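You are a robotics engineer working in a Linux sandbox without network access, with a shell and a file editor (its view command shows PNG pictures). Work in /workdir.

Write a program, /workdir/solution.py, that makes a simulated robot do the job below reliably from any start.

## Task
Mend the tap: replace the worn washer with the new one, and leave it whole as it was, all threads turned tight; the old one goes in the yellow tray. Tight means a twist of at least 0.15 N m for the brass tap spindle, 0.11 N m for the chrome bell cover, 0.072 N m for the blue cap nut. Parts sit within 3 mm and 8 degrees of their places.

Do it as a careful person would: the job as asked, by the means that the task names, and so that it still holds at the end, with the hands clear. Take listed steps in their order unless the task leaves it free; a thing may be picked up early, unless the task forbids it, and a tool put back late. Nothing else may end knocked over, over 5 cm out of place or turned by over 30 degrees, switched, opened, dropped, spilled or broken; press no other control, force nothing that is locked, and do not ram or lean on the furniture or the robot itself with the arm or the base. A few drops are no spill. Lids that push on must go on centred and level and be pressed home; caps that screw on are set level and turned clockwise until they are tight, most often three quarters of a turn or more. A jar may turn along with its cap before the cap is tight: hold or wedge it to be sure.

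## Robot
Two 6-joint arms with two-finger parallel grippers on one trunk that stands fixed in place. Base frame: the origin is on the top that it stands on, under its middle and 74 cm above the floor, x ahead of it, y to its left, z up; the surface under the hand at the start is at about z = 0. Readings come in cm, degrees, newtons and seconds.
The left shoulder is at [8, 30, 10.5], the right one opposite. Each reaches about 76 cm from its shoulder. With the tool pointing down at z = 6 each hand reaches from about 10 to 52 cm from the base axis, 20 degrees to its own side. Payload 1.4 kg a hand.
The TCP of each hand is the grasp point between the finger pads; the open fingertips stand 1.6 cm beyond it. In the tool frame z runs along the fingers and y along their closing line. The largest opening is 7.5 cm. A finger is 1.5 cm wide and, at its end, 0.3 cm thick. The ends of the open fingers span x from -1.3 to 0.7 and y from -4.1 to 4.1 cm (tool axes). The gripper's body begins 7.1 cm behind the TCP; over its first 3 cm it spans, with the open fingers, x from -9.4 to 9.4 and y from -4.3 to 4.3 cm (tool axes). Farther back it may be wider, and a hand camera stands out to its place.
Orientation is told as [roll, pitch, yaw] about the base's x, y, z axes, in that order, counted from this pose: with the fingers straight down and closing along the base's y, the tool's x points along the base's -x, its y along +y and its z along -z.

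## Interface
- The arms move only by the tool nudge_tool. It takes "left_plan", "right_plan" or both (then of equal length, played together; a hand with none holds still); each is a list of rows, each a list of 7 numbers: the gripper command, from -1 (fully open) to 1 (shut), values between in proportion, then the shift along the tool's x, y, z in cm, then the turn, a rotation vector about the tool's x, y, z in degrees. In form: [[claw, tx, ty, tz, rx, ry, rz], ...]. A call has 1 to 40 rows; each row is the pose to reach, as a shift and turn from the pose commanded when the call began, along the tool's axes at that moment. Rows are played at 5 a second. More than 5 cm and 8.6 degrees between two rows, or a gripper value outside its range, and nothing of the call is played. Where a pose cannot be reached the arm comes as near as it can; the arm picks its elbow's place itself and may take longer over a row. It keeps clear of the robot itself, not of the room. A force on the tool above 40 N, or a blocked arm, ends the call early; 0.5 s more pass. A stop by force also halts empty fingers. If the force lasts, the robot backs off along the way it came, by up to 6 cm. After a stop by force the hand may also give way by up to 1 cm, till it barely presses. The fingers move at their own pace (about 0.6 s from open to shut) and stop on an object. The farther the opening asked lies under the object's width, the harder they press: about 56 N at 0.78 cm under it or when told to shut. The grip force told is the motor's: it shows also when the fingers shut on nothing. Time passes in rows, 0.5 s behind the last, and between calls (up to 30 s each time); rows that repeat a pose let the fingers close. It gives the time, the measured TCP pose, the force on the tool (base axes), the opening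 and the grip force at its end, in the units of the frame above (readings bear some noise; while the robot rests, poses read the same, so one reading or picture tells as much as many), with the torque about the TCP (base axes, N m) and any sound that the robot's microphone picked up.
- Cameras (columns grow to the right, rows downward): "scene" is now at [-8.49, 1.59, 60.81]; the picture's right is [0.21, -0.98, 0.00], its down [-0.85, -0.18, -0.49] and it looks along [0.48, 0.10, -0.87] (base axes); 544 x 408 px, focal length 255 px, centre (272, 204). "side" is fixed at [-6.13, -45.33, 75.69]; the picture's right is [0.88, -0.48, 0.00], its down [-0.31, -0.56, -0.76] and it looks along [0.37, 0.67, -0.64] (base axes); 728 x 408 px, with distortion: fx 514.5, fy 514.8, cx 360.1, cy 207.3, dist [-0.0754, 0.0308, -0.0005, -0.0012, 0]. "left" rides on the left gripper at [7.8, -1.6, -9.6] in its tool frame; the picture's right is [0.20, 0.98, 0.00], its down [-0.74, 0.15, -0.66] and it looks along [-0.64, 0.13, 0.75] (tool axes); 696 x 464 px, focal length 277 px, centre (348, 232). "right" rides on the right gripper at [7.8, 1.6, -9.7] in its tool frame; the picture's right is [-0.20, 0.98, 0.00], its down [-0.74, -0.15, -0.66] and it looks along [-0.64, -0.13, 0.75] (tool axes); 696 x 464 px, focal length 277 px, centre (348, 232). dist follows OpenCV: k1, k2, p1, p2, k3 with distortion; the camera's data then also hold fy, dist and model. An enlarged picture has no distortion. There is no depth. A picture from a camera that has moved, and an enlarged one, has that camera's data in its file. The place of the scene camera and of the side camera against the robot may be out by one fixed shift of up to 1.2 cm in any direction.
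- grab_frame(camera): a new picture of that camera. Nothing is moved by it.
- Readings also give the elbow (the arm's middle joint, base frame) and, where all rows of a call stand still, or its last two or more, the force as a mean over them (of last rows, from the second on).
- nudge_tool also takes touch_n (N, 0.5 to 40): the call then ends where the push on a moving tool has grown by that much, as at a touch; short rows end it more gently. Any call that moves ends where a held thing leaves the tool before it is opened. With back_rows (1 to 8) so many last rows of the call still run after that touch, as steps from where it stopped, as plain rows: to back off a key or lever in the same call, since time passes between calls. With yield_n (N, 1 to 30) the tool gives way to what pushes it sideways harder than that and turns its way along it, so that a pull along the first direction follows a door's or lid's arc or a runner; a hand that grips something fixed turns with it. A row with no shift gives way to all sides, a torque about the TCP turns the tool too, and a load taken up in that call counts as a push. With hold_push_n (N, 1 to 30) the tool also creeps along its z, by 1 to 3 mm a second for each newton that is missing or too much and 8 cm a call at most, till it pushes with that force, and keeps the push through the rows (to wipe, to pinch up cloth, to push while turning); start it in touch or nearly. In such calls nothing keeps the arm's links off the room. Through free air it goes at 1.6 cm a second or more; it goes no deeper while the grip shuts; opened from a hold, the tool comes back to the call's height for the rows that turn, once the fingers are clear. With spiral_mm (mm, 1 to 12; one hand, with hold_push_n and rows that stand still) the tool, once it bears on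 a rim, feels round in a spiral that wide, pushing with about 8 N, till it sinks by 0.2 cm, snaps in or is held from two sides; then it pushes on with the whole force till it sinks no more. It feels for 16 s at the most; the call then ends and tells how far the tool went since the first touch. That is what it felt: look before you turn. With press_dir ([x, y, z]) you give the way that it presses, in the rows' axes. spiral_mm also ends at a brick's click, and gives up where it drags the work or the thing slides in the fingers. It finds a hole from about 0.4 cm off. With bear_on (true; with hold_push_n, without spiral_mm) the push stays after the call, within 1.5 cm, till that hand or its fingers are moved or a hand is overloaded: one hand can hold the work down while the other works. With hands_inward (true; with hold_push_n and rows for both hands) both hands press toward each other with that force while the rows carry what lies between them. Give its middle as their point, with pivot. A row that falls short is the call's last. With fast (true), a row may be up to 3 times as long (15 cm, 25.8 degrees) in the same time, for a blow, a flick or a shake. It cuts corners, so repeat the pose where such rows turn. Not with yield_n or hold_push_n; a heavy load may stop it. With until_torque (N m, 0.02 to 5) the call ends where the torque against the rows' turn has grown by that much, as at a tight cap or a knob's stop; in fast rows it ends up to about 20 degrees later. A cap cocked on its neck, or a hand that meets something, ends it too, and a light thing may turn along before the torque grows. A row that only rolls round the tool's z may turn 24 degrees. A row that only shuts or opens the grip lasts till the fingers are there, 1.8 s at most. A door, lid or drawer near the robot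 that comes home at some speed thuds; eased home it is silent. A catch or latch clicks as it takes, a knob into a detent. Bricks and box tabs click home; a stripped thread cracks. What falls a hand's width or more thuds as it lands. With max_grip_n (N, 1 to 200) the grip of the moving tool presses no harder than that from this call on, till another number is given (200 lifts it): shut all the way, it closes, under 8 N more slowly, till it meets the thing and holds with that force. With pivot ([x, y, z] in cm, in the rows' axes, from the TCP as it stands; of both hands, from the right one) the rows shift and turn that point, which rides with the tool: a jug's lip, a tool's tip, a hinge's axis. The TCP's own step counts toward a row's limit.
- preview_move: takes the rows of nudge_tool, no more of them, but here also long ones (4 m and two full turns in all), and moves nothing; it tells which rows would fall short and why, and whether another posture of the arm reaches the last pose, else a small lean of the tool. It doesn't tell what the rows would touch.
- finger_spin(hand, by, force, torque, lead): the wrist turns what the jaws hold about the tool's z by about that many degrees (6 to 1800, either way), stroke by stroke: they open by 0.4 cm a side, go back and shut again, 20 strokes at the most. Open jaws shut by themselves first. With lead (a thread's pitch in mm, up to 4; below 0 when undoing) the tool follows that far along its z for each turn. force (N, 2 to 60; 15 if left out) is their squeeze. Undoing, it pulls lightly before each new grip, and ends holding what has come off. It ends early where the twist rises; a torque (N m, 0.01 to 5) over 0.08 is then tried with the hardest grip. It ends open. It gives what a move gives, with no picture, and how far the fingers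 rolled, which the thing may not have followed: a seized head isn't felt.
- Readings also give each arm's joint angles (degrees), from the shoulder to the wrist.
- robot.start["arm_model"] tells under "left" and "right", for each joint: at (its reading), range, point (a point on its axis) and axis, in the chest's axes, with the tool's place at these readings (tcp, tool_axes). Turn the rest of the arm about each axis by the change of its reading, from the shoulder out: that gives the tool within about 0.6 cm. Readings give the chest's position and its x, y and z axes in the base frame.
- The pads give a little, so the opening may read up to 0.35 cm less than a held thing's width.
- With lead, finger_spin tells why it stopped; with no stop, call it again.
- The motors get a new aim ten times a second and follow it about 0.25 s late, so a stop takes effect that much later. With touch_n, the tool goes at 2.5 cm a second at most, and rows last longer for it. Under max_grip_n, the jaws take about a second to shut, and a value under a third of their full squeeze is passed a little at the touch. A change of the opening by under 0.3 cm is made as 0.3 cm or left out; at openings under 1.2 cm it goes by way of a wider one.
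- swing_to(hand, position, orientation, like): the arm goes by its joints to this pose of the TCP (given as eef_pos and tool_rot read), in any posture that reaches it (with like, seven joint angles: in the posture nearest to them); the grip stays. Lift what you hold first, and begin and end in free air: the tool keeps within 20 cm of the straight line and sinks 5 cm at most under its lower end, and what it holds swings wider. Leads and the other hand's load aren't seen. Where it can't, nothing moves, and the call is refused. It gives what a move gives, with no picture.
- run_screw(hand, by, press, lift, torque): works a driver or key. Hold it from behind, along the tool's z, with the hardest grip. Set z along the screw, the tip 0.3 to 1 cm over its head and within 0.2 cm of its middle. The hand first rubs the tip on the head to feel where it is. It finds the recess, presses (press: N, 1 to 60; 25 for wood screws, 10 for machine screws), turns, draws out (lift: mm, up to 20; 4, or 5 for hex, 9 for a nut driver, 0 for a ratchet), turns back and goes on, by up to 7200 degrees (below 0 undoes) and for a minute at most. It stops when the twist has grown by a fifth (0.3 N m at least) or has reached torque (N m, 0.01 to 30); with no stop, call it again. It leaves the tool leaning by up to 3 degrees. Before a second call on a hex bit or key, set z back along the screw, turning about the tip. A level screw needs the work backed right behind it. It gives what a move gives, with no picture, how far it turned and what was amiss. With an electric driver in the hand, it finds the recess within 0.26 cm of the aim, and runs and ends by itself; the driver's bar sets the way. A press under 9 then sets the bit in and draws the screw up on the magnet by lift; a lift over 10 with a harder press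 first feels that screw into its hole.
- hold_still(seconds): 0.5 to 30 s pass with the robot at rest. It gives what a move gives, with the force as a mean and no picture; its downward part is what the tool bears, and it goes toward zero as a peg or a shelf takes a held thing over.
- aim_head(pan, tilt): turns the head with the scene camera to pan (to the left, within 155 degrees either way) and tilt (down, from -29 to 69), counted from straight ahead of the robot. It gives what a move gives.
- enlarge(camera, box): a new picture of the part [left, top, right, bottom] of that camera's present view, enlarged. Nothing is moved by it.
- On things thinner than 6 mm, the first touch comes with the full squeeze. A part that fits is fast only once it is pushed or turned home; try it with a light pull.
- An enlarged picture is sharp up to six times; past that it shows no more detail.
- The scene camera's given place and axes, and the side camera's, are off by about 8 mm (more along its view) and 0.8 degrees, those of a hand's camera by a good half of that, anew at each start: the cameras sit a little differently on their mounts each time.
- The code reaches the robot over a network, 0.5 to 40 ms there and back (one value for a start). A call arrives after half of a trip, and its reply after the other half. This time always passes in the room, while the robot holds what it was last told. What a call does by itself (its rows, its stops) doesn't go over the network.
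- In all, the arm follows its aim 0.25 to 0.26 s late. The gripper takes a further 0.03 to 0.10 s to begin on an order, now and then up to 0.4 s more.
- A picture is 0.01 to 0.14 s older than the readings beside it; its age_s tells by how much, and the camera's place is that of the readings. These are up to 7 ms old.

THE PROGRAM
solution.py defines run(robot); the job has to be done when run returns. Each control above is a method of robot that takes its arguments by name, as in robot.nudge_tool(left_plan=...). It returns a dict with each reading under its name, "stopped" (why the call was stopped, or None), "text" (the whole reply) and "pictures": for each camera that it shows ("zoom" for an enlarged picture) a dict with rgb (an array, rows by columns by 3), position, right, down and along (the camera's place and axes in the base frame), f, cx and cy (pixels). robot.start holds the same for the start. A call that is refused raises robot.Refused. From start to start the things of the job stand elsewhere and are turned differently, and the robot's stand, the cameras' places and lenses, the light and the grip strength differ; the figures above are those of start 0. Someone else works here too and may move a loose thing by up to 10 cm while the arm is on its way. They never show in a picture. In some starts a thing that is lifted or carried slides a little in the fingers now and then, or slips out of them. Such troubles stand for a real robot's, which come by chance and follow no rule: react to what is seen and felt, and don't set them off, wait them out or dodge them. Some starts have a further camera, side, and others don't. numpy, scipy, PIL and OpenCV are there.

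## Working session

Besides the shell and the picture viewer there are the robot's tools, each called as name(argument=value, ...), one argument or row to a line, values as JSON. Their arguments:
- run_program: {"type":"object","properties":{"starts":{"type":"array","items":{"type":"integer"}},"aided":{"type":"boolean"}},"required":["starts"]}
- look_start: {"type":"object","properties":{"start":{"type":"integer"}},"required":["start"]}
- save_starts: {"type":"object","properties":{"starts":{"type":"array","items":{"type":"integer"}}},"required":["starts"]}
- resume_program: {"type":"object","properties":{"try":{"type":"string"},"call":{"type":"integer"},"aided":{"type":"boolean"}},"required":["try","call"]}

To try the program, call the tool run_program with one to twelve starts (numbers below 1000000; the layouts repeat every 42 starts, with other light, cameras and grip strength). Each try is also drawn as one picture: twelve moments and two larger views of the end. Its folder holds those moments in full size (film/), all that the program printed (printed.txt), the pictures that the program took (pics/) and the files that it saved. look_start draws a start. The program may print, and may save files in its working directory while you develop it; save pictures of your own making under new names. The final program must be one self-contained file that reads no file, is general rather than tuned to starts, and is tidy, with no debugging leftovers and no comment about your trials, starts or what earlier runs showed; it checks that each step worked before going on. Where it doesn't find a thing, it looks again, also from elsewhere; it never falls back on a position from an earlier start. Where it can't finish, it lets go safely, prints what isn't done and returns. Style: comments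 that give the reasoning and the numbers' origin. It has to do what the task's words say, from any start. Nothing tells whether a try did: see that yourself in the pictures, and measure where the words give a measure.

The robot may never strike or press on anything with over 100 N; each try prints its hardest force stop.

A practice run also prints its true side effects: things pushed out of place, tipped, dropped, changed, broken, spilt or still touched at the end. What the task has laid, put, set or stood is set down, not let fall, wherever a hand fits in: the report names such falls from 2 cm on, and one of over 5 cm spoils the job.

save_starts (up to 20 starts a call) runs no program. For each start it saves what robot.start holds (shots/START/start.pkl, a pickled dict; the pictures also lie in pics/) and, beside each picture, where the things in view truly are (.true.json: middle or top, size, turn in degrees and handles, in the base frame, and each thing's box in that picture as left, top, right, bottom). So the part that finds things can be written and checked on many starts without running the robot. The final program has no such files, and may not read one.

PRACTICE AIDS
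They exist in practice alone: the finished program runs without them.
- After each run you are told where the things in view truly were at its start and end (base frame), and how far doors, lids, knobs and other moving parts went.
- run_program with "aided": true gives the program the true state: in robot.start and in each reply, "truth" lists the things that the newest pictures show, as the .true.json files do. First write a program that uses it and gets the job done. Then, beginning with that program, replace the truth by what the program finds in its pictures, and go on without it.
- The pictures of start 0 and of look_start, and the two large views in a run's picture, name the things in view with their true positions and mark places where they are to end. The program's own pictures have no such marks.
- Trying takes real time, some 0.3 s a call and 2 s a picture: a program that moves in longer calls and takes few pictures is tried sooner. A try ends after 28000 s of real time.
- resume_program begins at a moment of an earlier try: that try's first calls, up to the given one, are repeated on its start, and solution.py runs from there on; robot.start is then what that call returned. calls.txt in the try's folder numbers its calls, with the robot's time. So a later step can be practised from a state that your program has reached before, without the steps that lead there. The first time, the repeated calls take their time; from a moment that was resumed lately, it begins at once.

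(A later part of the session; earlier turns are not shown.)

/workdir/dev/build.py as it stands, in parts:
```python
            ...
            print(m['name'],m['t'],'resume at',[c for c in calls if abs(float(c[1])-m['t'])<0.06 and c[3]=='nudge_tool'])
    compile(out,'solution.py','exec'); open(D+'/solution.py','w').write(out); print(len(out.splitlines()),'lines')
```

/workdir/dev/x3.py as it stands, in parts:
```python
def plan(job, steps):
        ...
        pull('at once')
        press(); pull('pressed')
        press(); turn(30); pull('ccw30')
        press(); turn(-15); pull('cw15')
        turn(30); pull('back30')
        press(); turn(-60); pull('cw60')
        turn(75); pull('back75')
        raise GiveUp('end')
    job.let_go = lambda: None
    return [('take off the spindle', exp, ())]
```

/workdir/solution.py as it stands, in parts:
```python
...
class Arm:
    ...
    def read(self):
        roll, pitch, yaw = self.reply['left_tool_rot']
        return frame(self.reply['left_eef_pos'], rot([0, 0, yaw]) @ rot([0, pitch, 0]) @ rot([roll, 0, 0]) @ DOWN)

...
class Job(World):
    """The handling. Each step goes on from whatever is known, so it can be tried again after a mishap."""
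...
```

```bash
cd /workdir; cat src/e_world.py; cat src/d_arm.py
```

```text
# ------------------------------------------------------------------------------------------- world

@dataclass(eq=False)
class Part:
    """Heights are those of the part's underside above the table, but for the grips."""
    name: str
    shape: Shape
    colour: str
    seat: float            # on the whole tap
    grip: float            # where the pads hold it, above its underside
    width: float           # between the pads there
    opening: float         # of the fingers that come for it
    tilts: tuple = ()      # at which it rests on its side
    waist: tuple = ()      # grip and width when it lies so
    period: float = 0      # turn after which it looks the same; 0 for a round part
    ledges: tuple = ()     # where it may catch on its way onto the tap
    mouth: float = 0       # where its thread starts
    pitch: float = 0
    tight: float = 0
    on_tap: object = None  # its pose in the tap's frame, while it is on there
    pose: object = None    # its pose while it stands or lies loose
    near: object = None    # where to look first when neither is known
    placed: bool = False   # it stands where it was set down

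    def lose(self, near):
        self.near, self.on_tap, self.pose, self.placed = near, None, None, False

    def rests(self, place):
        """The poses in which it may rest with its middle over place."""
        standing = [upright(yaw=turn) for turn in self.turns(3)]
        lying = [upright(yaw=yaw) @ frame(R=rot([0, tilt, 0])) for tilt in self.tilts for yaw in range(0, 360, 24)]
        return [frame(place - [*apply(T, self.shape.middle)[:2], apply(T, self.shape.cloud)[:, 2].min()]) @ T
                for T in standing + lying]

    def doubt(self, pose, shift):
        """The frame and the sigmas for fitting it near a resting pose."""
        about = upright(apply(pose, self.shape.middle), slope_of(pose))
        if lies(pose):
            return about, [shift, shift, 0.3, 20 if self.period else 0.01, 3, 12]
        tilt = 0.7 + 0.5 * tilt_of(pose)
        return about, [shift, shift, 0.3, tilt, tilt, 10 if self.period else 0.01]

    def grip_yaw(self, pose, wanted):
        """The hand's yaw nearest to the wanted one that meets two flats, or goes between the arms."""
        return wanted + wrap(yaw_of(pose) + self.period / 2 - wanted, self.period) if self.period else wanted

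    def turns(self, count):
        return self.period * (np.arange(count) - count // 2) / count if self.period else [0.0]


WORK = np.array([30.0, 10.0, 0.0])  # the middle of the table that the left arm reaches
PLATE, TRAY = (14.0, 12.5), (12.0, 10.0)
FROM_AFAR = [2, 2, 1, 0.4, 0.4, 6]  # how far the scene camera may be out, in shifts and turns


class World:
    """What is known of the things, and the ways to find out. Places are in the arm's calibrated frame."""

    def __init__(self, robot):
        self.robot, self.arm = robot, Arm(robot)
        self.cap = Part('cap nut', CAP, 'blue', 13.3, 0.75, 2.0, 3.6, (90,), (0.75, 2.0),
                        mouth=13.79, pitch=0.08, tight=0.072)
        self.handle = Part('handle', HANDLE, 'chrome', 12.1, 0.75, 2.6, 5.0, period=90, ledges=(14.0, 12.95))
        self.bell = Part('bell cover', BELL, 'chrome', 6.2, 1.25, 4.3, 6.0, (90, 112), (1.7, 4.3),
                         ledges=(9.3, 8.4, 7.4), mouth=6.66, pitch=0.15, tight=0.11)
        self.spindle = Part('spindle', SPINDLE, 'brass', 6.4, 1.6, 2.37, 4.2, (98,), (4.6, 1.1),
                            period=60, ledges=(9.0,), mouth=7.02, pitch=0.15, tight=0.15)
        self.worn, self.new = (Part(name, shape, colour, 5.6, 2.65, 0.6, 2.6, (102,), (2.0, 0.6), ledges=(7.0,))
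                               for name, shape, colour in (('worn washer', WORN, 'dark'), ('new washer', NEW, 'red')))
        self.parts = [self.cap, self.handle, self.bell, self.spindle, self.worn, self.new]
        for part in self.parts[:-1]:
            part.on_tap = frame(part.seat * Z)
        self.tap = self.tray = self.leaflet = self.rims = None
        self.square = 0.0  # the yaw of the spindle's square on the tap
        self.held = self.hold = self.span = None  # a part, its pose in the tool's frame, and its width there
        self.used_spots = []
        self.told_mount = inverse(self.arm.read()) @ camera_pose(robot.start['pictures']['left'])
        self.mount, self.scene_error = self.told_mount, np.eye(4)
        self.gains = {'scene': View(robot.start['pictures']['scene']).balance(WORK, 18), 'left': 1.0}

    def stack(self, but=None):
        return alone(HOLDER) + [(p.shape, p.on_tap) for p in self.parts if p.on_tap is not None and p is not but]

    def top(self, but=None):
        return max(T[2, 3] + shape.height for shape, T in self.stack(but))

    def axis(self, height):
        return apply(self.tap, height * Z)

    def carried(self):
        return self.arm.pose() @ self.hold

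    def foot(self):
        return apply(inverse(self.tap), self.carried()[:3, 3])[2]

    def things(self, but=None):
        """(shape, pose) of all that is known, apart from one part, or from the 'tap' with all on it."""
        found = [(p.shape, p.pose) for p in self.parts if p.pose is not None and p is not but]
        if self.tap is not None and but != 'tap':
            found += [(shape, self.tap @ T) for shape, T in self.stack(but)]
        if self.leaflet is not None:
            found.append((LEAFLET, self.leaflet))
        if self.held not in (None, but):
            found.append((self.held.shape, self.carried()))
        return found

    def clearance(self, tool, opening, part):
        """How near the hand would come to the other things, and its body to the table, its rims and the robot."""
        body = apply(tool, BODY)
        hand = np.vstack([body] + [apply(T, shape.cloud) for shape, T in self.arm.hand(tool, opening)[:2]])
        others = cKDTree(np.vstack([apply(T, shape.cloud) for shape, T in self.things(part)]))
        rims = np.inf if self.rims is None else self.rims.query(body)[0].min()
        robot = min(self.arm.radius(body).min(), np.linalg.norm(body[:, :2], axis=1).min()) - 6.0  # base and mast
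        return min(others.query(hand)[0].min(), rims, robot, 2.0 + body[:, 2].min() - 0.5)

    def travel(self, goal, opening=None):
        """Up, across at a height that clears the tap and a standing spindle by 2 cm, and down."""
        arm = self.arm
        clear = max(self.top(), SPINDLE.height) + 2.1 + (self.held.grip if self.held else 0)
        start, end = (raised(T, max(0.0, clear - apply(T, PAD)[2])) for T in (arm.aim(), goal))
        arm.move(*map(arm.reachable, [start, *between(start, end, 7, 15), goal]), opening=opening)

    # Pictures.

    def view(self, camera, picture, whole=None):
        arm = self.arm
        if camera == 'scene':
            view = View(picture, self.gains[camera], self.scene_error @ camera_pose(picture), arm.links())
        else:
            tool = arm.corrected(camera_pose(picture) @ inverse(self.told_mount))
            view = View(picture, self.gains[camera], tool @ self.mount, arm.hand(tool, arm.width()))
        view.camera, view.whole = camera, whole or view
        return view

    def look(self, camera='left'):
        return self.view(camera, self.robot.grab_frame(camera=camera)['pictures'][camera])

    def closer(self, view, point, half):
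        reply = self.robot.enlarge(camera=view.camera, box=view.whole.box(point, half))
        return self.view(view.camera, reply['pictures']['zoom'], view.whole)

    def overviews(self, near, cameras=('scene', 'left')):
        """Views of the table round a place: from where the arm is, then from others, so that it hides other parts."""
        arm = self.arm
        for turn in (None, 40, -35, 0, 75, -70):
            if turn is not None:
                bearing = np.clip(arm.bearing(near) + turn, -80, 75)
                self.travel(hand_at(arm.base + 22 * heading(bearing) + 18 * Z, bearing - 0.6 * turn, 10))
            for camera in cameras:
                view = self.look(camera)
                yield self.closer(view, near, 36) if camera == 'scene' else view

    # The tap.

    def find_tap(self):
        """Looks for the green plate, and tries the tap on it all four ways round."""
        for view in self.overviews(WORK):
            for _, plate in find_oblongs(view, 'green', PLATE, WORK, 32):
                close = self.closer(view, plate[:3, 3] + 6 * Z, 12)
                guess = best(Guess(self.stack(), plate @ upright(yaw=turn), plate, FROM_AFAR, self.things('tap'))
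                             .search([close], 40, 2) for turn in (0, 90, 180, 270))
                log('find_tap', guess, [close])  #D
                if guess.quality > 0.6:
                    self.tap = upright(guess.pose[:3, 3] * [1, 1, 0], yaw_of(guess.pose))
                    return
        raise GiveUp('the tap is nowhere to be seen')

    def align_scene(self):
        """Corrects the scene camera's pose, so that it shows the tap where the hand camera does."""
        for view in self.overviews(self.axis(0), ['scene']):
            close = self.closer(view, self.axis(6), 12)
            guess = Guess(self.stack(), self.tap, self.tap, FROM_AFAR).search([close], 70)
            log('scene', guess, [close])  #D
            if guess.quality > 0.6:
                error = self.tap @ inverse(guess.pose)
                self.scene_error = error @ self.scene_error
                self.leaflet = None if self.leaflet is None else error @ self.leaflet
                return
        raise TapMoved('the scene camera does not show the tap')

    def see_tap(self, height):
        """Refits the tap. Gives the views: the whole picture, and a close one of that height."""
        wide, first = self.look(), upright(self.tap[:3, 3], yaw_of(self.tap))
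        guess = Guess(self.stack(), first, frame(self.axis(8)), [1.5, 1.5, 0.3, 0.5, 0.5, 5], self.things('tap'))
        if guess.search([wide], 25).quality < 0.4:
            log('tap lost', guess, [wide])  #D
            raise TapMoved('the tap is not where it was')
        views = [wide, self.closer(wide, apply(guess.pose, height * Z), 3.5)]
        self.tap = guess.fit(views, (6, 4, 3)).pose
        log('tap', guess, views)  #D
        return views

    def survey(self):
        """Calibrates the hand camera's mount and the joints' offsets from four views of the tap."""
        arm, seen = self.arm, []
        for back, height, turn in ((6, 18.5, 0), (2, 18, -50), (2, 18, 50), (7, 15, 0)):
            bearing = arm.bearing(self.axis(0))
            self.travel(hand_at(self.axis(height) - back * heading(bearing), bearing + turn, 26), 7.5)
            view = self.look()
            if not seen:
                self.gains['left'] = self.gains['left'] * view.balance(self.axis(0), 13)
                view, tips = self.view('left', view.picture), self.closer(view, apply(arm.pose(), 0.5 * Z), 3.4)
            guess = best(Guess(self.stack(), self.tap @ upright(yaw=turn), arm.pose(), [1.2] * 3 + [4] * 3)
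                         .search([view], 70, 4) for turn in ([0] if seen else [0, 90, 180, 270]))
            log('survey', guess, [view])  #D
            if guess.quality < 0.45:
                raise TapMoved('the hand camera does not show the tap')
            seen.append((view, arm.joints(arm.read()), inverse(guess.pose) @ view.pose))
            self.tap = upright(apply(guess.pose, 10 * Z) * [1, 1, 0], yaw_of(guess.pose))
        self.find_fingers([view for view, _, _ in seen] + [tips])

        def misfit(x):  # a view is good to 0.1 cm and 0.35 degrees; the offsets are a few degrees
            tap = upright([x[6], x[7], 0], x[8])
            return np.concatenate([gap(arm.chain.tool(q + x[:6]), tap @ camera @ inverse(self.mount))
                                   / ([0.1] * 3 + [0.35] * 3) for _, q, camera in seen] + [x[:6] / 2.5])
        found = least_squares(misfit, np.r_[np.zeros(6), self.axis(0)[:2], yaw_of(self.tap)], loss='soft_l1', f_scale=2)
        note('offsets', found.x, 'cost', found.cost)  #D
        if found.cost > 40:
            raise TapMoved('the views of the tap do not agree')
        arm.offsets, self.tap = found.x[:6], upright([*found.x[6:8], 0], found.x[8])

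    def find_fingers(self, views):
        """The fingers, 7.5 cm apart, tell where the camera sits on the hand. Its depth is the least sure."""
        views = [View(v.picture, self.gains['left'], self.told_mount, alone(ROOTS)) for v in views]
        fingers, ray = self.arm.hand(np.eye(4), self.arm.width())[:2], unit(PAD - self.told_mount[:3, 3])
        guess = best(Guess(fingers, frame(depth * ray), self.told_mount, [0.35] * 3 + [0.3] * 3)
                     .search(views[k:] + views[:k], 20, 1) for depth in (-1, -0.5, 0, 0.5, 1) for k in (0, 1))
        log('fingers', guess, views)  #D
        if guess.quality < 0.6:
            raise Mishap('the hand camera does not show the fingertips')
        self.mount = inverse(guess.pose) @ self.told_mount

    # The parts.

    def see_on_tap(self, part, heights, askew=False):
        """Where on the tap the part is, near one of these heights, in the tap's frame; None if it isn't seen."""
        views = self.see_tap(np.mean(heights) + min(part.shape.height / 2 + 1.5, 2.5) - 1)
        play, tilt = (0.3, 8) if askew else (0.1 if part in (self.new, self.worn) else 0.04, 0.5)
        yaw = 0.0 if part.on_tap is None else yaw_of(part.on_tap)
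        guesses = [Guess(alone(part.shape), self.tap @ upright(z * Z, yaw + turn), frame(self.axis(z)),
                         [play, play, 0.3, tilt, tilt, 10 if part.period else 0.01], self.things(part))
                   for z in heights for turn in part.turns(3)]
        guess = best(g.search(views, 20) if askew else g.fit(views, (12, 8, 5, 3)) for g in guesses)
        log('on tap', guess, views, part)  #D
        return inverse(self.tap) @ guess.pose if guess.quality > 0.4 else None

    def see_square(self, view):
        """Finds the turn of the spindle's square. Brass against brass, its edges score 0.7 when met, else 0.45."""
        close, yaws = self.closer(view, self.axis(12.8), 1.5), np.arange(0, 90, 1.5)
        poses = [self.tap @ upright(self.spindle.seat * Z, yaw) for yaw in yaws]
        scores = [Samples(close, alone(SQUARE), T, self.things(), 3).contrast(T, 8) for T in poses]
        self.square = yaws[np.argmax(scores)]
        note('square', self.square, max(scores), np.median(scores))  #D

    def see_held(self, views=None):
        """Refits the held part. It is taken to have slid only if that fits clearly better."""
        part, pose = self.held, self.carried()
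        if views is None:
            wide = self.look()
            views = [wide, self.closer(wide, apply(pose, part.shape.middle), 4.5)]
        tool = views[0].pose @ inverse(self.mount)
        about, spin = upright(apply(tool, PAD), yaw_of(tool)), 8 if part.period else 0.01

        def attempt(tip, sigma, span):
            start = about @ frame(R=rot([0, tip, 0])) @ inverse(about) @ tool @ self.hold
            return Guess(alone(part.shape), start, about, sigma, self.things(part)).search(views, span)
        guess = attempt(0, [0.4, 0.12, 0.4, 1.0, 1.5, spin], 15)
        if guess.quality < 0.75:
            slid = best(attempt(tip, [0.8, 0.12, 0.8, 2.0, 8.0, spin], 25) for tip in (-15, 0, 15))
            note('slid?', guess.quality, slid.quality, slid.x)  #D
            guess = slid if slid.quality > guess.quality + 0.12 else guess
        log('held', guess, views, part)  #D
        if guess.quality > 0.35:
            self.hold = inverse(tool) @ guess.pose

    def see_loose(self, part):
        """Refits a loose part with the hand camera, and tells how far it was off. Its size tells its distance."""
        before = part.pose
        for span in (45, 110):
            wide, others = self.look(), self.things(part)
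            rough = Guess(alone(part.shape), before, *part.doubt(before, span / 30), others).search([wide], span).pose
            views = [wide, self.closer(wide, apply(rough, part.shape.middle), 4.5)]
            ray = unit(apply(rough, part.shape.middle) - wide.pose[:3, 3])
            guess = best(Guess(alone(part.shape), T, *part.doubt(T, 0.6), others).fit(views, (12, 8, 5, 3, 3))
                         for T in (frame(depth * ray) @ rough for depth in np.array([0, -1, 1, -2, 2]) * span / 75))
            log('loose', guess, views, part)  #D
            if guess.quality > 0.45:
                part.pose = guess.pose
                return np.linalg.norm(apply(part.pose, part.shape.middle) - apply(before, part.shape.middle))
        part.lose(before[:3, 3])
        raise Mishap(f'the {part.name} is not where it was')

    def find(self, part):
        """Searches the table for a part: what stands out there is enlarged and tried in each way it can rest."""
        near = (self.arm.base + [22, 0, 0] if part.near is None else part.near) * [1, 1, 0]
        for view in self.overviews(near):
            for place in self.suspects(view, part, near):
                close = self.closer(view, place + Z, part.shape.size * 0.6 + 2)
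                guess = best(Guess(alone(part.shape), T, *part.doubt(T, 1.5), self.things(part)).search([close], 60, 2)
                             for T in part.rests(place))
                log('find', guess, [close], part)  #D
                if guess.quality > 0.55:
                    part.pose = guess.pose
                    return
        raise GiveUp(f'the {part.name} is nowhere to be seen')

    def suspects(self, view, part, near):
        """What stands out in the part's colour, on the table, a tray or the plate, within the arm's reach."""
        points, rgb, ground, odd = oddities(view, near, 30, self.things(part))
        like = likeness(rgb, part.colour)
        if part.colour == 'chrome':
            like = 1 - np.max([likeness(rgb, colour) for colour in ('green', 'yellow', 'blue', 'red')], axis=0)
        on_plate = np.all(np.abs(apply(inverse(self.tap), points)[..., :2]) < np.divide(PLATE, 2), axis=2)
        plain = np.max([on_plate] + [likeness(ground, colour) for colour in ('table', 'grey', 'yellow')], axis=0)
        score = cv2.GaussianBlur((np.minimum(odd, 60) * like).astype(np.float32), (0, 0), part.shape.size)
        inside = (np.abs(self.arm.radius(points) - 36) < 27) & (np.linalg.norm(points, axis=2) > 6)
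        score = (score * (plain > 0.3) * inside - 4) * np.exp(-np.linalg.norm(points - near, axis=2) / 20)
        log_view('suspects', view, part, near, self.things(part), [(points[p][:2], round(float(score[p]), 1)) for p in summits(score, 21, 5)])  #D
        # The plate is 1.35 high, and the trays' floors 0.45.
        floor = np.where(on_plate, 1.35, np.where(likeness(ground, 'table') > 0.5, 0.0, 0.45))
        return [points[p] * [1, 1, 0] + floor[p] * Z for p in summits(score, 21, 5)]

    # Places to put things.

    def find_tray(self):
        for view in self.overviews(WORK + [0, -15, 0]):
            for score, tray in find_oblongs(view, 'yellow', TRAY, WORK + [0, -15, 0], 30):
                note('tray', score, tray[:3, 3], yaw_of(tray))  #D
                if score > 0.6:
                    self.tray = tray
                    return
        raise GiveUp('the yellow tray is nowhere to be seen')

    def find_leaflet(self):
        """It is only to be kept clear of. It faces the robot from somewhere beyond the tap."""
        view = self.look('scene')
        starts = [upright(self.axis(0) + far * heading(yaw), yaw) for far in (14, 22, 30) for yaw in range(-50, 51, 10)]
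        guess = best(Guess(alone(LEAFLET), T, T, [8, 8, 1, 0.7, 1, 5], self.things()).search([view], 40) for T in starts)
        log('leaflet', guess, [view])  #D
        self.leaflet = guess.pose if guess.quality > 0.45 else None

    def free_spots(self):
        """Places with 5 cm of bare table all round, nearest to the tap first, and clear of the camera's mast."""
        tap = self.axis(0)
        for view in self.overviews(tap, ['scene']):
            points, rgb, shown = view.from_above(tap, 40, 0, 0.4, self.things())
            bare = shown & (likeness(cv2.medianBlur(rgb, 3), 'table') > 0.5)
            self.rims = cKDTree(points[~bare] + 1.8 * Z)  # whatever else is there is taken to be as high as a tray
            room = 0.4 * cv2.distanceTransform(np.pad(bare, 1).astype(np.uint8), cv2.DIST_L2, 5)[1:-1, 1:-1]
            clear = ((room > 5) & (np.linalg.norm(points - tap, axis=2) > 14) & (np.abs(self.arm.radius(points) - 34) < 13)
                     & (points[..., 0] > 10) & (np.linalg.norm(points, axis=2) > 16))
            log_map('spots', rgb, bare, clear)  #D
            yield from sorted(points[clear][::7], key=lambda p: np.linalg.norm(p - tap))
# --------------------------------------------------------------------------------------------- arm

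PAD = np.array([0.1, 0.0, 1.1])  # where things are gripped, in tool axes: just short of the fingertips


def hand_at(point, yaw, lean):
    """The tool's pose with the pads at point and the fingers leaning from the plumb line toward yaw."""
    R = rot(yaw * Z) @ rot([0, -lean, 0]) @ DOWN
    return frame(point - R @ PAD, R)


def between(start, end, step, turn):
    """Poses that lead from start to end, at most step cm and turn degrees apart."""
    d = gap(end, start)
    n = 1 + int(max(np.linalg.norm(d[:3]) / step, np.linalg.norm(d[3:]) / turn))
    return [plus(start, d * k / n) for k in range(1, n + 1)]


class Chain:
    """The arm's six joints, from the model that the robot gives."""

    def __init__(self, model, chest):
        self.used = [j for j, (low, high) in enumerate(model['range']) if high > low]
        self.zero, self.limits, points, axes = (np.array(model[key], float)[self.used]
                                                for key in ('at', 'range', 'point', 'axis'))
        self.points, self.axes = points + chest, unit(axes)
        self.home = frame(np.add(model['tcp'], chest), from_axes(model['tool_axes']))

    def forward(self, q):
        """The tool's pose, and a point on each joint's axis and its direction."""
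        T, points, axes = np.eye(4), [], []
        for axis, point, angle in zip(self.axes, self.points, q - self.zero):
            points.append(apply(T, point))
            axes.append(T[:3, :3] @ axis)
            T = T @ frame(point, rot(axis * angle)) @ frame(-point)
        return T @ self.home, np.array(points), np.array(axes)

    def tool(self, q):
        return self.forward(q)[0]

    def inverse(self, T, q):
        for _ in range(40):
            now, points, axes = self.forward(q)
            error = gap(T, now)
            if np.abs(error).max() < 1e-4:
                return q
            J = np.c_[np.radians(np.cross(axes, now[:3, 3] - points)), axes].T
            step = np.linalg.solve(J.T @ J + 1e-5 * np.eye(6), J.T @ error)
            q = q + step * min(1.0, 20 / np.abs(step).max())
        return None


class Arm:
    """The left arm. It takes and gives true poses: those of the joints' readings plus their offsets."""

    def __init__(self, robot):
        self.robot, self.reply = robot, robot.start
        self.chain = Chain(robot.start['arm_model']['left'], np.array(robot.start['chest position']))
        self.base = self.chain.points[0] * [1, 1, 0]
        self.offsets, self.sent, self.opening = np.zeros(6), self.read(), self.width()

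    def read(self):
        roll, pitch, yaw = self.reply['left_tool_rot']
        return frame(self.reply['left_eef_pos'], rot([0, 0, yaw]) @ rot([0, pitch, 0]) @ rot([roll, 0, 0]) @ DOWN)

    def width(self):
        return self.reply['left_grip_width']

    def twist(self):
        """Torque against a clockwise turn."""
        return self.reply['left_moment'][2]

    def joints(self, told):
        q = np.array(self.reply['left_joint angles'])[self.chain.used]
        exact = self.chain.inverse(told, q)
        return q if exact is None else exact

    def corrected(self, told):
        return self.chain.tool(self.joints(told) + self.offsets)

    def pose(self):
        return self.corrected(self.read())

    def aim(self):
        return self.corrected(self.sent)

    def bearing(self, point):
        return np.degrees(np.arctan2(*(point - self.base)[1::-1]))

    def radius(self, point):
        return np.linalg.norm((point - self.base)[..., :2], axis=-1)

    def solve(self, T, margin=2.0):
        """The readings for pose T with the elbow up, or None if a joint gets within margin of its stop."""
        q = self.chain.inverse(T, np.array([-self.bearing(T[:3, 3]), 15, 80, 65, 90, 0]))
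        low, high = self.chain.limits.T + self.offsets
        return q - self.offsets if q is not None and np.all((q > low + margin) & (q < high - margin)) else None

    def reaches(self, *poses):
        return all(self.solve(T) is not None for T in poses)

    def reachable(self, T, margin=2.0):
        """T, tipped outward about the pads as far as the wrist needs: it can't point down when high up."""
        pad = apply(T, PAD)
        for extra in range(60):
            tipped = frame(pad, rot(extra * heading(self.bearing(pad) - 90))) @ frame(-pad) @ T
            if self.solve(tipped, margin) is not None:
                return tipped
        raise Mishap('a place is out of reach')

    def play(self, poses, opening=None, **options):
        """One row for each pose. Tells whether the torque stop has ended it; any other stop is a mishap."""
        openings = np.broadcast_to(self.opening if opening is None else opening, len(poses))
        rows = []
        for T, width in zip(poses, openings):
            order = self.chain.tool(self.solve(self.reachable(T, 0.3), 0.0))
            step = inverse(self.sent) @ order
            rows.append([float(v) for v in (1 - width / 3.75, *step[:3, 3], *rotvec(step[:3, :3]))])
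        try:
            self.reply = self.robot.nudge_tool(left_plan=rows, **options)
        except self.robot.Refused as refusal:
            raise Mishap(f'a move was refused: {refusal}')
        self.sent, self.opening, stopped = order, float(openings[-1]), self.reply['stopped']
        if 'short' in self.reply['text']: note('SHORT', self.reply['text'][:300])  #D
        astray = np.linalg.norm(gap(self.read(), order)[:3]) > 2.0  # the softness gives 1 cm at most
        if stopped or astray:
            self.trim()
            if 'torque' not in (stopped or ''):
                raise Mishap(stopped or 'the hand did not get to its place')
        return bool(stopped)

    def move(self, *goals, step=3.5, opening=None):
        poses = [self.aim()]
        for goal in goals:
            poses += between(poses[-1], goal, step, 7.0)
        poses = poses[1:] + poses[-1:]
        for k in range(0, len(poses), 40):
            self.play(poses[k:k + 40], opening)

    def grip(self, opening, **options):
        self.play([self.aim()] * 2, opening, **options)

    def trim(self):
        """Counts further moves from where the hand is. In free air that cancels its sag."""
        self.sent = self.read()

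    def settle(self, goal, tries=2, step=3.5):
        """Goes to goal in free air. Corrections come from above, as a move of 1 mm sticks in the joints."""
        self.move(goal, step=step)
        for _ in range(tries):
            if np.abs(gap(goal, self.pose())[:3]).max() < 0.05:
                break
            self.trim()
            self.play([raised(goal, 0.3), goal, goal])

    def rise(self, by, step=0.4):
        """Aims so much above the hand's present height, and tells how far the hand went."""
        before, aim = self.pose()[2, 3], self.aim()
        self.move(raised(aim, before + by - aim[2, 3]), step=step)
        return self.pose()[2, 3] - before

    def hand(self, tool, width):
        """(shape, pose) of the fingers and the palm."""
        return [(FINGERS[0], tool @ frame([0, width / 2, 0])), (FINGERS[1], tool @ frame([0, -width / 2, 0])),
                (PALM, tool)]

    def links(self):
        """Rough (shape, pose) of the arm, for what it hides from the scene camera."""
        tool, points, _ = self.chain.forward(self.joints(self.read()) + self.offsets)
        ends = [self.base, *points[1:4], apply(tool, -4 * Z)]
        return [(LINK, frame(a + t * (b - a))) for a, b in zip(ends, ends[1:]) for t in np.linspace(0, 1, 5)]
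```

```bash
cd /workdir; cat src/z_debug.py | sed -n 1,94p; tail -5 solution.py | cut -c1-200; python3 - <<'E'
s=open('solution.py').read()
s=s.replace("    job.let_go = lambda: None\n","    Job.let_go = lambda self: None\n")
open('solution.py','w').write(s)
s=open('dev/x3.py').read()
s=s.replace("    job.let_go = lambda: None\n","    Job.let_go = lambda self: None\n")
open('dev/x3.py','w').write(s)
E
```

```text
import pickle, io, time, traceback
np.set_printoptions(precision=2, suppress=True, linewidth=220)
LOG, MARKS, NOW, COUNT, TRUTH, AXIS = [], [], [None], [0], {}, [None]
_FILE = open('out.txt', 'w')
SHAPES = dict(HOLDER=HOLDER, CAP=CAP, HANDLE=HANDLE, BELL=BELL, SPINDLE=SPINDLE, SQUARE=SQUARE, NEW=NEW, WORN=WORN, F0=FINGERS[0], F1=FINGERS[1], PALM=PALM, ROOTS=ROOTS, LINK=LINK, LEAFLET=LEAFLET)
NAMES = {id(s): n for n, s in SHAPES.items()}
LONG = {'cap nut': 'blue cap nut', 'handle': 'chrome cross handle', 'bell cover': 'chrome bell cover', 'spindle': 'brass tap spindle', 'worn washer': 'worn washer', 'new washer': 'new washer'}
def now(): return NOW[0].arm.reply['time_s'] if NOW[0] else 0.0
def note(*a):
    line = ' '.join(str(x) for x in [f"{now():6.1f}", *[round(float(x), 2) if isinstance(x, (float, np.floating)) else x for x in a]])
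    _FILE.write(line.replace('\n', ' ') + '\n'); _FILE.flush()
def named(group): return [(NAMES[id(s)], T) for s, T in group]
def log(tag, guess, views, part=None):
    note(tag, part.name if part else '', 'q', guess.quality, guess.x)
    LOG.append(dict(tag=tag, part=part.name if part else '', t=now(), views=[dict(n=v.picture.get('number'), pose=v.pose, gains=v.gains, screens=named(v.screens)) for v in views],
                    group=named(guess.group), first=guess.first, about=guess.about, sigma=guess.sigma, others=named(guess.others), x=guess.x, q=guess.quality))
def log_view(tag, v, part, near, others, what):
    note(tag, part.name, v.camera, what)
    LOG.append(dict(tag=tag, part=part.name, t=now(), views=[dict(n=v.picture.get('number'), pose=v.pose, gains=v.gains, screens=named(v.screens))], near=near, others=named(others)))
def log_map(tag, rgb, a, b):
    im = np.clip(rgb, 0, 255).astype(np.uint8)[:, :, ::-1].copy(); im2 = im.copy(); im2[a == 0] //= 3; im2[b] = (0, 255, 0)
    cv2.imwrite(f'map_{tag}_{now():.0f}.png', np.hstack([im, im2]))
class Counted:
    def __init__(self, robot): self.r = robot; self.start = robot.start; self.Refused = robot.Refused; learn(robot.start)
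    def __getattr__(self, name):
        def call(**k):
            reply = getattr(self.r, name)(**k); learn(reply)
            if name in ('grab_frame', 'enlarge'):
                for p in reply['pictures'].values(): p['number'] = COUNT[0]; COUNT[0] += 1
            if name == 'nudge_tool':
                if reply['stopped']: note('STOP', reply['stopped'][:120])
                for word in ('thud', 'crack', 'click'):
                    if word in reply['text']: note('SOUND', word, reply['time_s'])
            return reply
        return call
def learn(r):
    for t in r.get('truth', []): TRUTH[t['name']] = t
    if AXIS[0] is None and 'blue cap nut' in TRUTH: AXIS[0] = apply(inverse(true_holder()), [*TRUTH['blue cap nut']['centre'][:2], 0])
def true_holder():
    t = TRUTH['tap in its holder']; return upright([*t['centre'][:2], 0], t['yaw'])
def check(job, part):
    t = TRUTH.get(LONG[part.name])
    if t is None or AXIS[0] is None: return
    mine = job.carried() if job.held is part else (part.pose if part.pose is not None else job.tap @ part.on_tap)
    rel = rot([0, 0, yaw_of(job.tap) - job.arm.bearing(mine[:3, 3])])
    a = rel @ apply(inverse(job.tap) @ mine, part.shape.middle); b = rel @ (apply(inverse(true_holder()), t['centre']) - AXIS[0])
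    note('   CHECK', part.name, 'err', a - b, 'true', b, 'tilt', tilt_of(mine), t['tilt'], 'at', t['centre'], 'yaw', wrap(yaw_of(mine) - yaw_of(job.tap)), wrap(t['yaw'] - yaw_of(true_holder())))
class Pack(pickle.Pickler):
    def persistent_id(self, o): return NAMES.get(id(o)) if isinstance(o, Shape) else ('robot' if isinstance(o, Counted) else ('class:' + o.__name__ if isinstance(o, type) and o.__name__ in ('Job', 'Arm', 'Chain', 'Part', 'Mishap', 'TapMoved') else None))
    def reducer_override(self, o):
        if type(o).__name__ in ('Job', 'Arm', 'Chain', 'Part'):
            return object.__new__, (type(o),), {k: v for k, v in vars(o).items() if k != 'reply'}
        return NotImplemented
STEP = [0]
def mark(job, name, error=None):
    if error is None: STEP[0] = [n for n, _, _ in job.steps()].index(name)
    note('MARK', len(MARKS), name, error or '')
    b = io.BytesIO(); Pack(b).dump((job, error))
    MARKS.append(dict(name=name, t=now(), step=STEP[0], state=b.getvalue(), axis=AXIS[0]))
    dump()
def dump(): pickle.dump(dict(log=LOG, marks=MARKS), open('log.pkl', 'wb'))
SAVED = None
_Job_init = Job.__init__
def _init(self, robot):
    if SAVED is None: _Job_init(self, robot)
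    else: self.robot = robot
Job.__init__ = _init
_steps = Job.steps
Job.steps = lambda self: _steps(self) if hasattr(self, 'arm') else []
def debug_start(job, steps):
    if SAVED is not None:
        robot = job.robot
        u = pickle.Unpickler(io.BytesIO(SAVED['state']))
        u.persistent_load = lambda k: robot if k == 'robot' else globals()[k[6:]] if k.startswith('class:') else SHAPES[k]
        job, error = u.load(); job.arm.reply = robot.start; AXIS[0] = SAVED['axis']; NOW[0] = job
        steps = job.steps()[SAVED['step']:]
        if error is not None:
            name, step, arguments = steps[0]; first = [error]
            def again(*a):
                if first: job.recover(first.pop())
                return step(*a)
            steps[0] = (name, again, arguments)
    NOW[0] = job
    return job, plan(job, steps)
def plan(job, steps): return steps
_run = run
def run(robot):
    t0 = time.process_time()
    try: _run(Counted(robot))
    except Exception:
        note('CRASH', traceback.format_exc()); print(traceback.format_exc()[-1500:])
    finally: note('cpu', time.process_time() - t0); dump()
        turn(75); pull('back75')
        raise GiveUp('end')
    job.let_go = lambda: None
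    return [('take off the spindle', exp, ())]
SAVED=pickle.loads(b'\x80\x04\x951\x00\x00\x00\x00\x00\x00\x00}\x94(\x8c\x04name\x94\x8c\x06mishap\x94\x8c\x01t\x94G@x\xdb33333\x8c\x04step\x94K\x04\x8c\x05state\x94B\x07\xcf\x0f\x00\x80\x04\x95m\x10\
```

resume_program(
  try="runs/030_start3",
  call=250,
  aided=true,
)

```text
start 3: the program ran to its end; ended at 461 s after 53 calls; force stops 0; side effects: canilla spindle is still touched; picture: runs/032_start3/film.png
truly, at the start (base frame, cm): tap in its holder middle [24.5, 9.0, 3.6], turned -104.0 degrees; new washer middle [25.8, 30.6, 2.2], turned -87.0 degrees; chrome cross handle middle [24.6, 8.9, 12.7], turned -104.0 degrees; brass tap spindle middle [24.6, 8.9, 10.2], turned -104.0 degrees; chrome bell cover middle [24.6, 8.9, 8.6], turned -104.0 degrees; blue cap nut middle [24.6, 8.9, 14.2], turned -104.0 degrees; canilla scrap top [31.7, -14.4, 0.4], turned -68.0 degrees; grey parts tray middle [32.5, 36.0, 0.9], turned -87.0 degrees; yellow tray middle [31.7, -14.4, 0.9], turned -68.0 degrees; tap leaflet middle [57.6, 8.9, 13.3], turned -90.0 degrees
truly, at the end (base frame, cm): tap in its holder middle [24.4, 9.0, 3.6], turned -104.0 degrees; new washer middle [25.8, 30.6, 2.2], turned -87.0 degrees; chrome cross handle middle [12.2, -14.9, 0.6], turned 142.0 degrees; brass tap spindle middle [24.6, 8.9, 10.8], turned 29.0 degrees; chrome bell cover middle [21.2, -14.1, 2.4], turned -73.0 degrees; blue cap nut middle [23.2, -5.1, 0.9], turned -69.0 degrees; worn washer middle [24.6, 8.9, 7.3], turned -104.0 degrees; canilla scrap top [31.7, -14.4, 0.4], turned -68.0 degrees; yellow tray middle [31.7, -14.4, 0.9], turned -68.0 degrees; grey parts tray middle [32.5,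 36.0, 0.9], turned -87.0 degrees; tap leaflet middle [57.6, 8.9, 13.3], turned -90.0 degrees
Giving up: end. Not done: take off the spindle.
```

```bash
cd /workdir; cut -c1-200 runs/032_start3/out.txt; grep -n "pull\|MARK\|STOP\|off \|on tap" runs/030_start3/out.txt | sed -n 1,200p | cut -c1-170 | tail -60
```

```text
 397.7 MARK 0 take off the spindle 
 404.3 tap  q 0.62 [-0.08  0.01  0.01 -0.37  0.1  -0.06]
 404.3 on tap spindle q 0.66 [-0.01 -0.01  0.01 -0.17 -0.18  8.64]
 411.6 closed spindle 2.37
 413.8 EXP at once [0.42, 0.27] 2.37
 419.6 EXP pressed [0.04, 0.01] 2.37
 424.1 EXP   turn 15 False -0.01 2.37 [-0.02  0.05 -0.01 -0.02  0.57 -0.27]
 425.3 EXP   turn 15 False -0.02 2.37 [-0.03  0.05 -0.01 -0.21  0.61 -0.4 ]
 427.4 EXP ccw30 [0.35, 0.29] 2.37
 432.2 EXP   turn -15 False 0.04 2.37 [-0.05  0.07  0.   -0.32  0.64  0.47]
 434.3 EXP cw15 [0.02, -0.0] 2.37
 436.8 EXP   turn 15 False -0.01 2.37 [-0.03  0.11  0.   -0.3   0.45 -0.6 ]
 437.9 EXP   turn 15 False -0.01 2.37 [-0.08  0.1  -0.05 -0.35  0.51 -0.38]
 440.0 EXP back30 [0.35, 0.28] 2.37
 444.8 EXP   turn -15 False 0.05 2.37 [-0.04  0.1  -0.04 -0.35  0.72  0.47]
 445.9 EXP   turn -15 False 0.07 2.37 [-0.05  0.07 -0.04 -0.32  0.79  0.36]
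 447.1 EXP   turn -15 False 0.06 2.37 [-0.07  0.04 -0.04 -0.42  0.75  0.48]
 448.2 EXP   turn -15 False 0.01 2.37 [-0.09  0.03 -0.04 -0.55  0.6   1.09]
 450.3 EXP cw60 [0.02, 0.0] 2.37
 452.8 EXP   turn 15 False -0.05 2.37 [-0.09  0.02 -0.02 -0.25  0.58 -0.55]
 454.0 EXP   turn 15 False -0.02 2.37 [-0.05  0.06 -0.04 -0.15  0.6  -0.69]
 455.1 EXP   turn 15 False -0.03 2.37 [-0.03  0.09 -0.05 -0.17  0.51 -0.78]
 456.3 EXP   turn 15 False -0.02 2.37 [-0.04  0.07 -0.05 -0.25  0.49 -0.37]
 457.4 EXP   turn 15 False 0.0 2.37 [-0.04  0.09 -0.07 -0.3   0.37 -0.61]
 459.5 EXP back75 [0.35, 0.27] 2.37
 461.0 GAVE UP end
 461.0 cpu 0.92
1:   0.0 MARK 0 look the things over 
18:  25.3 MARK 1 take off the cap nut 
20:  30.2 on tap cap nut q 0.82 [-0.01  0.01  0.03 -0.01 -0.02 -0.  ]
22: 107.4 pull 0.03
23: 115.0 pull 0.04
24: 122.8 pull 0.04
25: 130.2 pull 0.05
26: 138.0 pull 0.05
27: 145.6 pull 0.05
28: 152.8 pull 0.75
29: 152.8 off cap nut 13.83
39: 169.1 MARK 2 take off the handle 
41: 172.4 on tap handle q 0.82 [-0.01  0.01  0.    0.04  0.02  0.02]
48: 184.3 MARK 3 mishap injected drop
63: 208.8 MARK 4 take off the bell cover 
65: 213.0 on tap bell cover q 0.9 [-0.02  0.01  0.04  0.08  0.06  0.  ]
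67: 247.3 pull 0.04
68: 254.9 pull 0.03
69: 262.6 pull 0.03
70: 269.9 pull 0.02
71: 277.3 pull 0.01
72: 285.9 pull 0.62
73: 285.9 off bell cover 6.74
81: 302.2 MARK 5 take off the spindle 
83: 305.9 on tap spindle q 0.66 [-0.   -0.   -0.01  0.06  0.03 -0.26]
85: 360.6 pull 0.01
86: 368.3 pull -0.0
87: 375.7 pull 0.02
88: 383.1 pull 0.01
89: 391.4 pull 0.5
90: 395.5 STOP stopped in row 7 (left hand): the held thing left the tool; the commanded pose is now the measured one
91: 397.7 MARK 6 mishap stopped in row 7 (left hand): the held thing left the tool; the commanded pose is now the measured one
93: 404.4 on tap spindle q 0.7 [-0.   -0.01  0.01 -0.1  -0.24 -8.82]
95: 411.5 STOP stopped in row 5 (left hand): the held thing left the tool; the commanded pose is now the measured one
96: 413.9 MARK 7 mishap stopped in row 5 (left hand): the held thing left the tool; the commanded pose is now the measured one
98: 420.1 on tap spindle q 0.66 [-0.01 -0.01  0.01 -0.16 -0.18 -1.21]
100: 427.3 STOP stopped in row 5 (left hand): the held thing left the tool; the commanded pose is now the measured one
101: 429.3 MARK 8 mishap stopped in row 5 (left hand): the held thing left the tool; the commanded pose is now the measured one
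103: 436.0 on tap spindle q 0.65 [ 0.   -0.   -0.   -0.2  -0.23  0.6 ]
105: 443.1 STOP stopped in row 5 (left hand): the held thing left the tool; the commanded pose is now the measured one
106: 445.5 MARK 9 mishap stopped in row 5 (left hand): the held thing left the tool; the commanded pose is now the measured one
108: 451.8 on tap spindle q 0.7 [-0.   -0.   -0.01 -0.04 -0.07  0.55]
110: 462.6 pull 0.58
111: 462.6 off spindle 7.07
118: 469.0 MARK 10 mishap injected drop
125: 483.1 MARK 11 mishap the fingers missed the spindle
127: 489.7 STOP stopped in row 4 (left hand): the force on the tool passed its limit at 40 N (the readings are from after the stop); the
128: 491.5 MARK 12 mishap stopped in row 4 (left hand): the force on the tool passed its limit at 40 N (the readings are from after the stop); the commanded pose is now t
130: 498.3 STOP stopped in row 4 (left hand): the force on the tool passed its limit at 40 N (the readings are from after the stop); the
131: 500.1 MARK 13 mishap stopped in row 4 (left hand): the force on the tool passed its limit at 40 N (the readings are from after the stop); the commanded pose is now t
```

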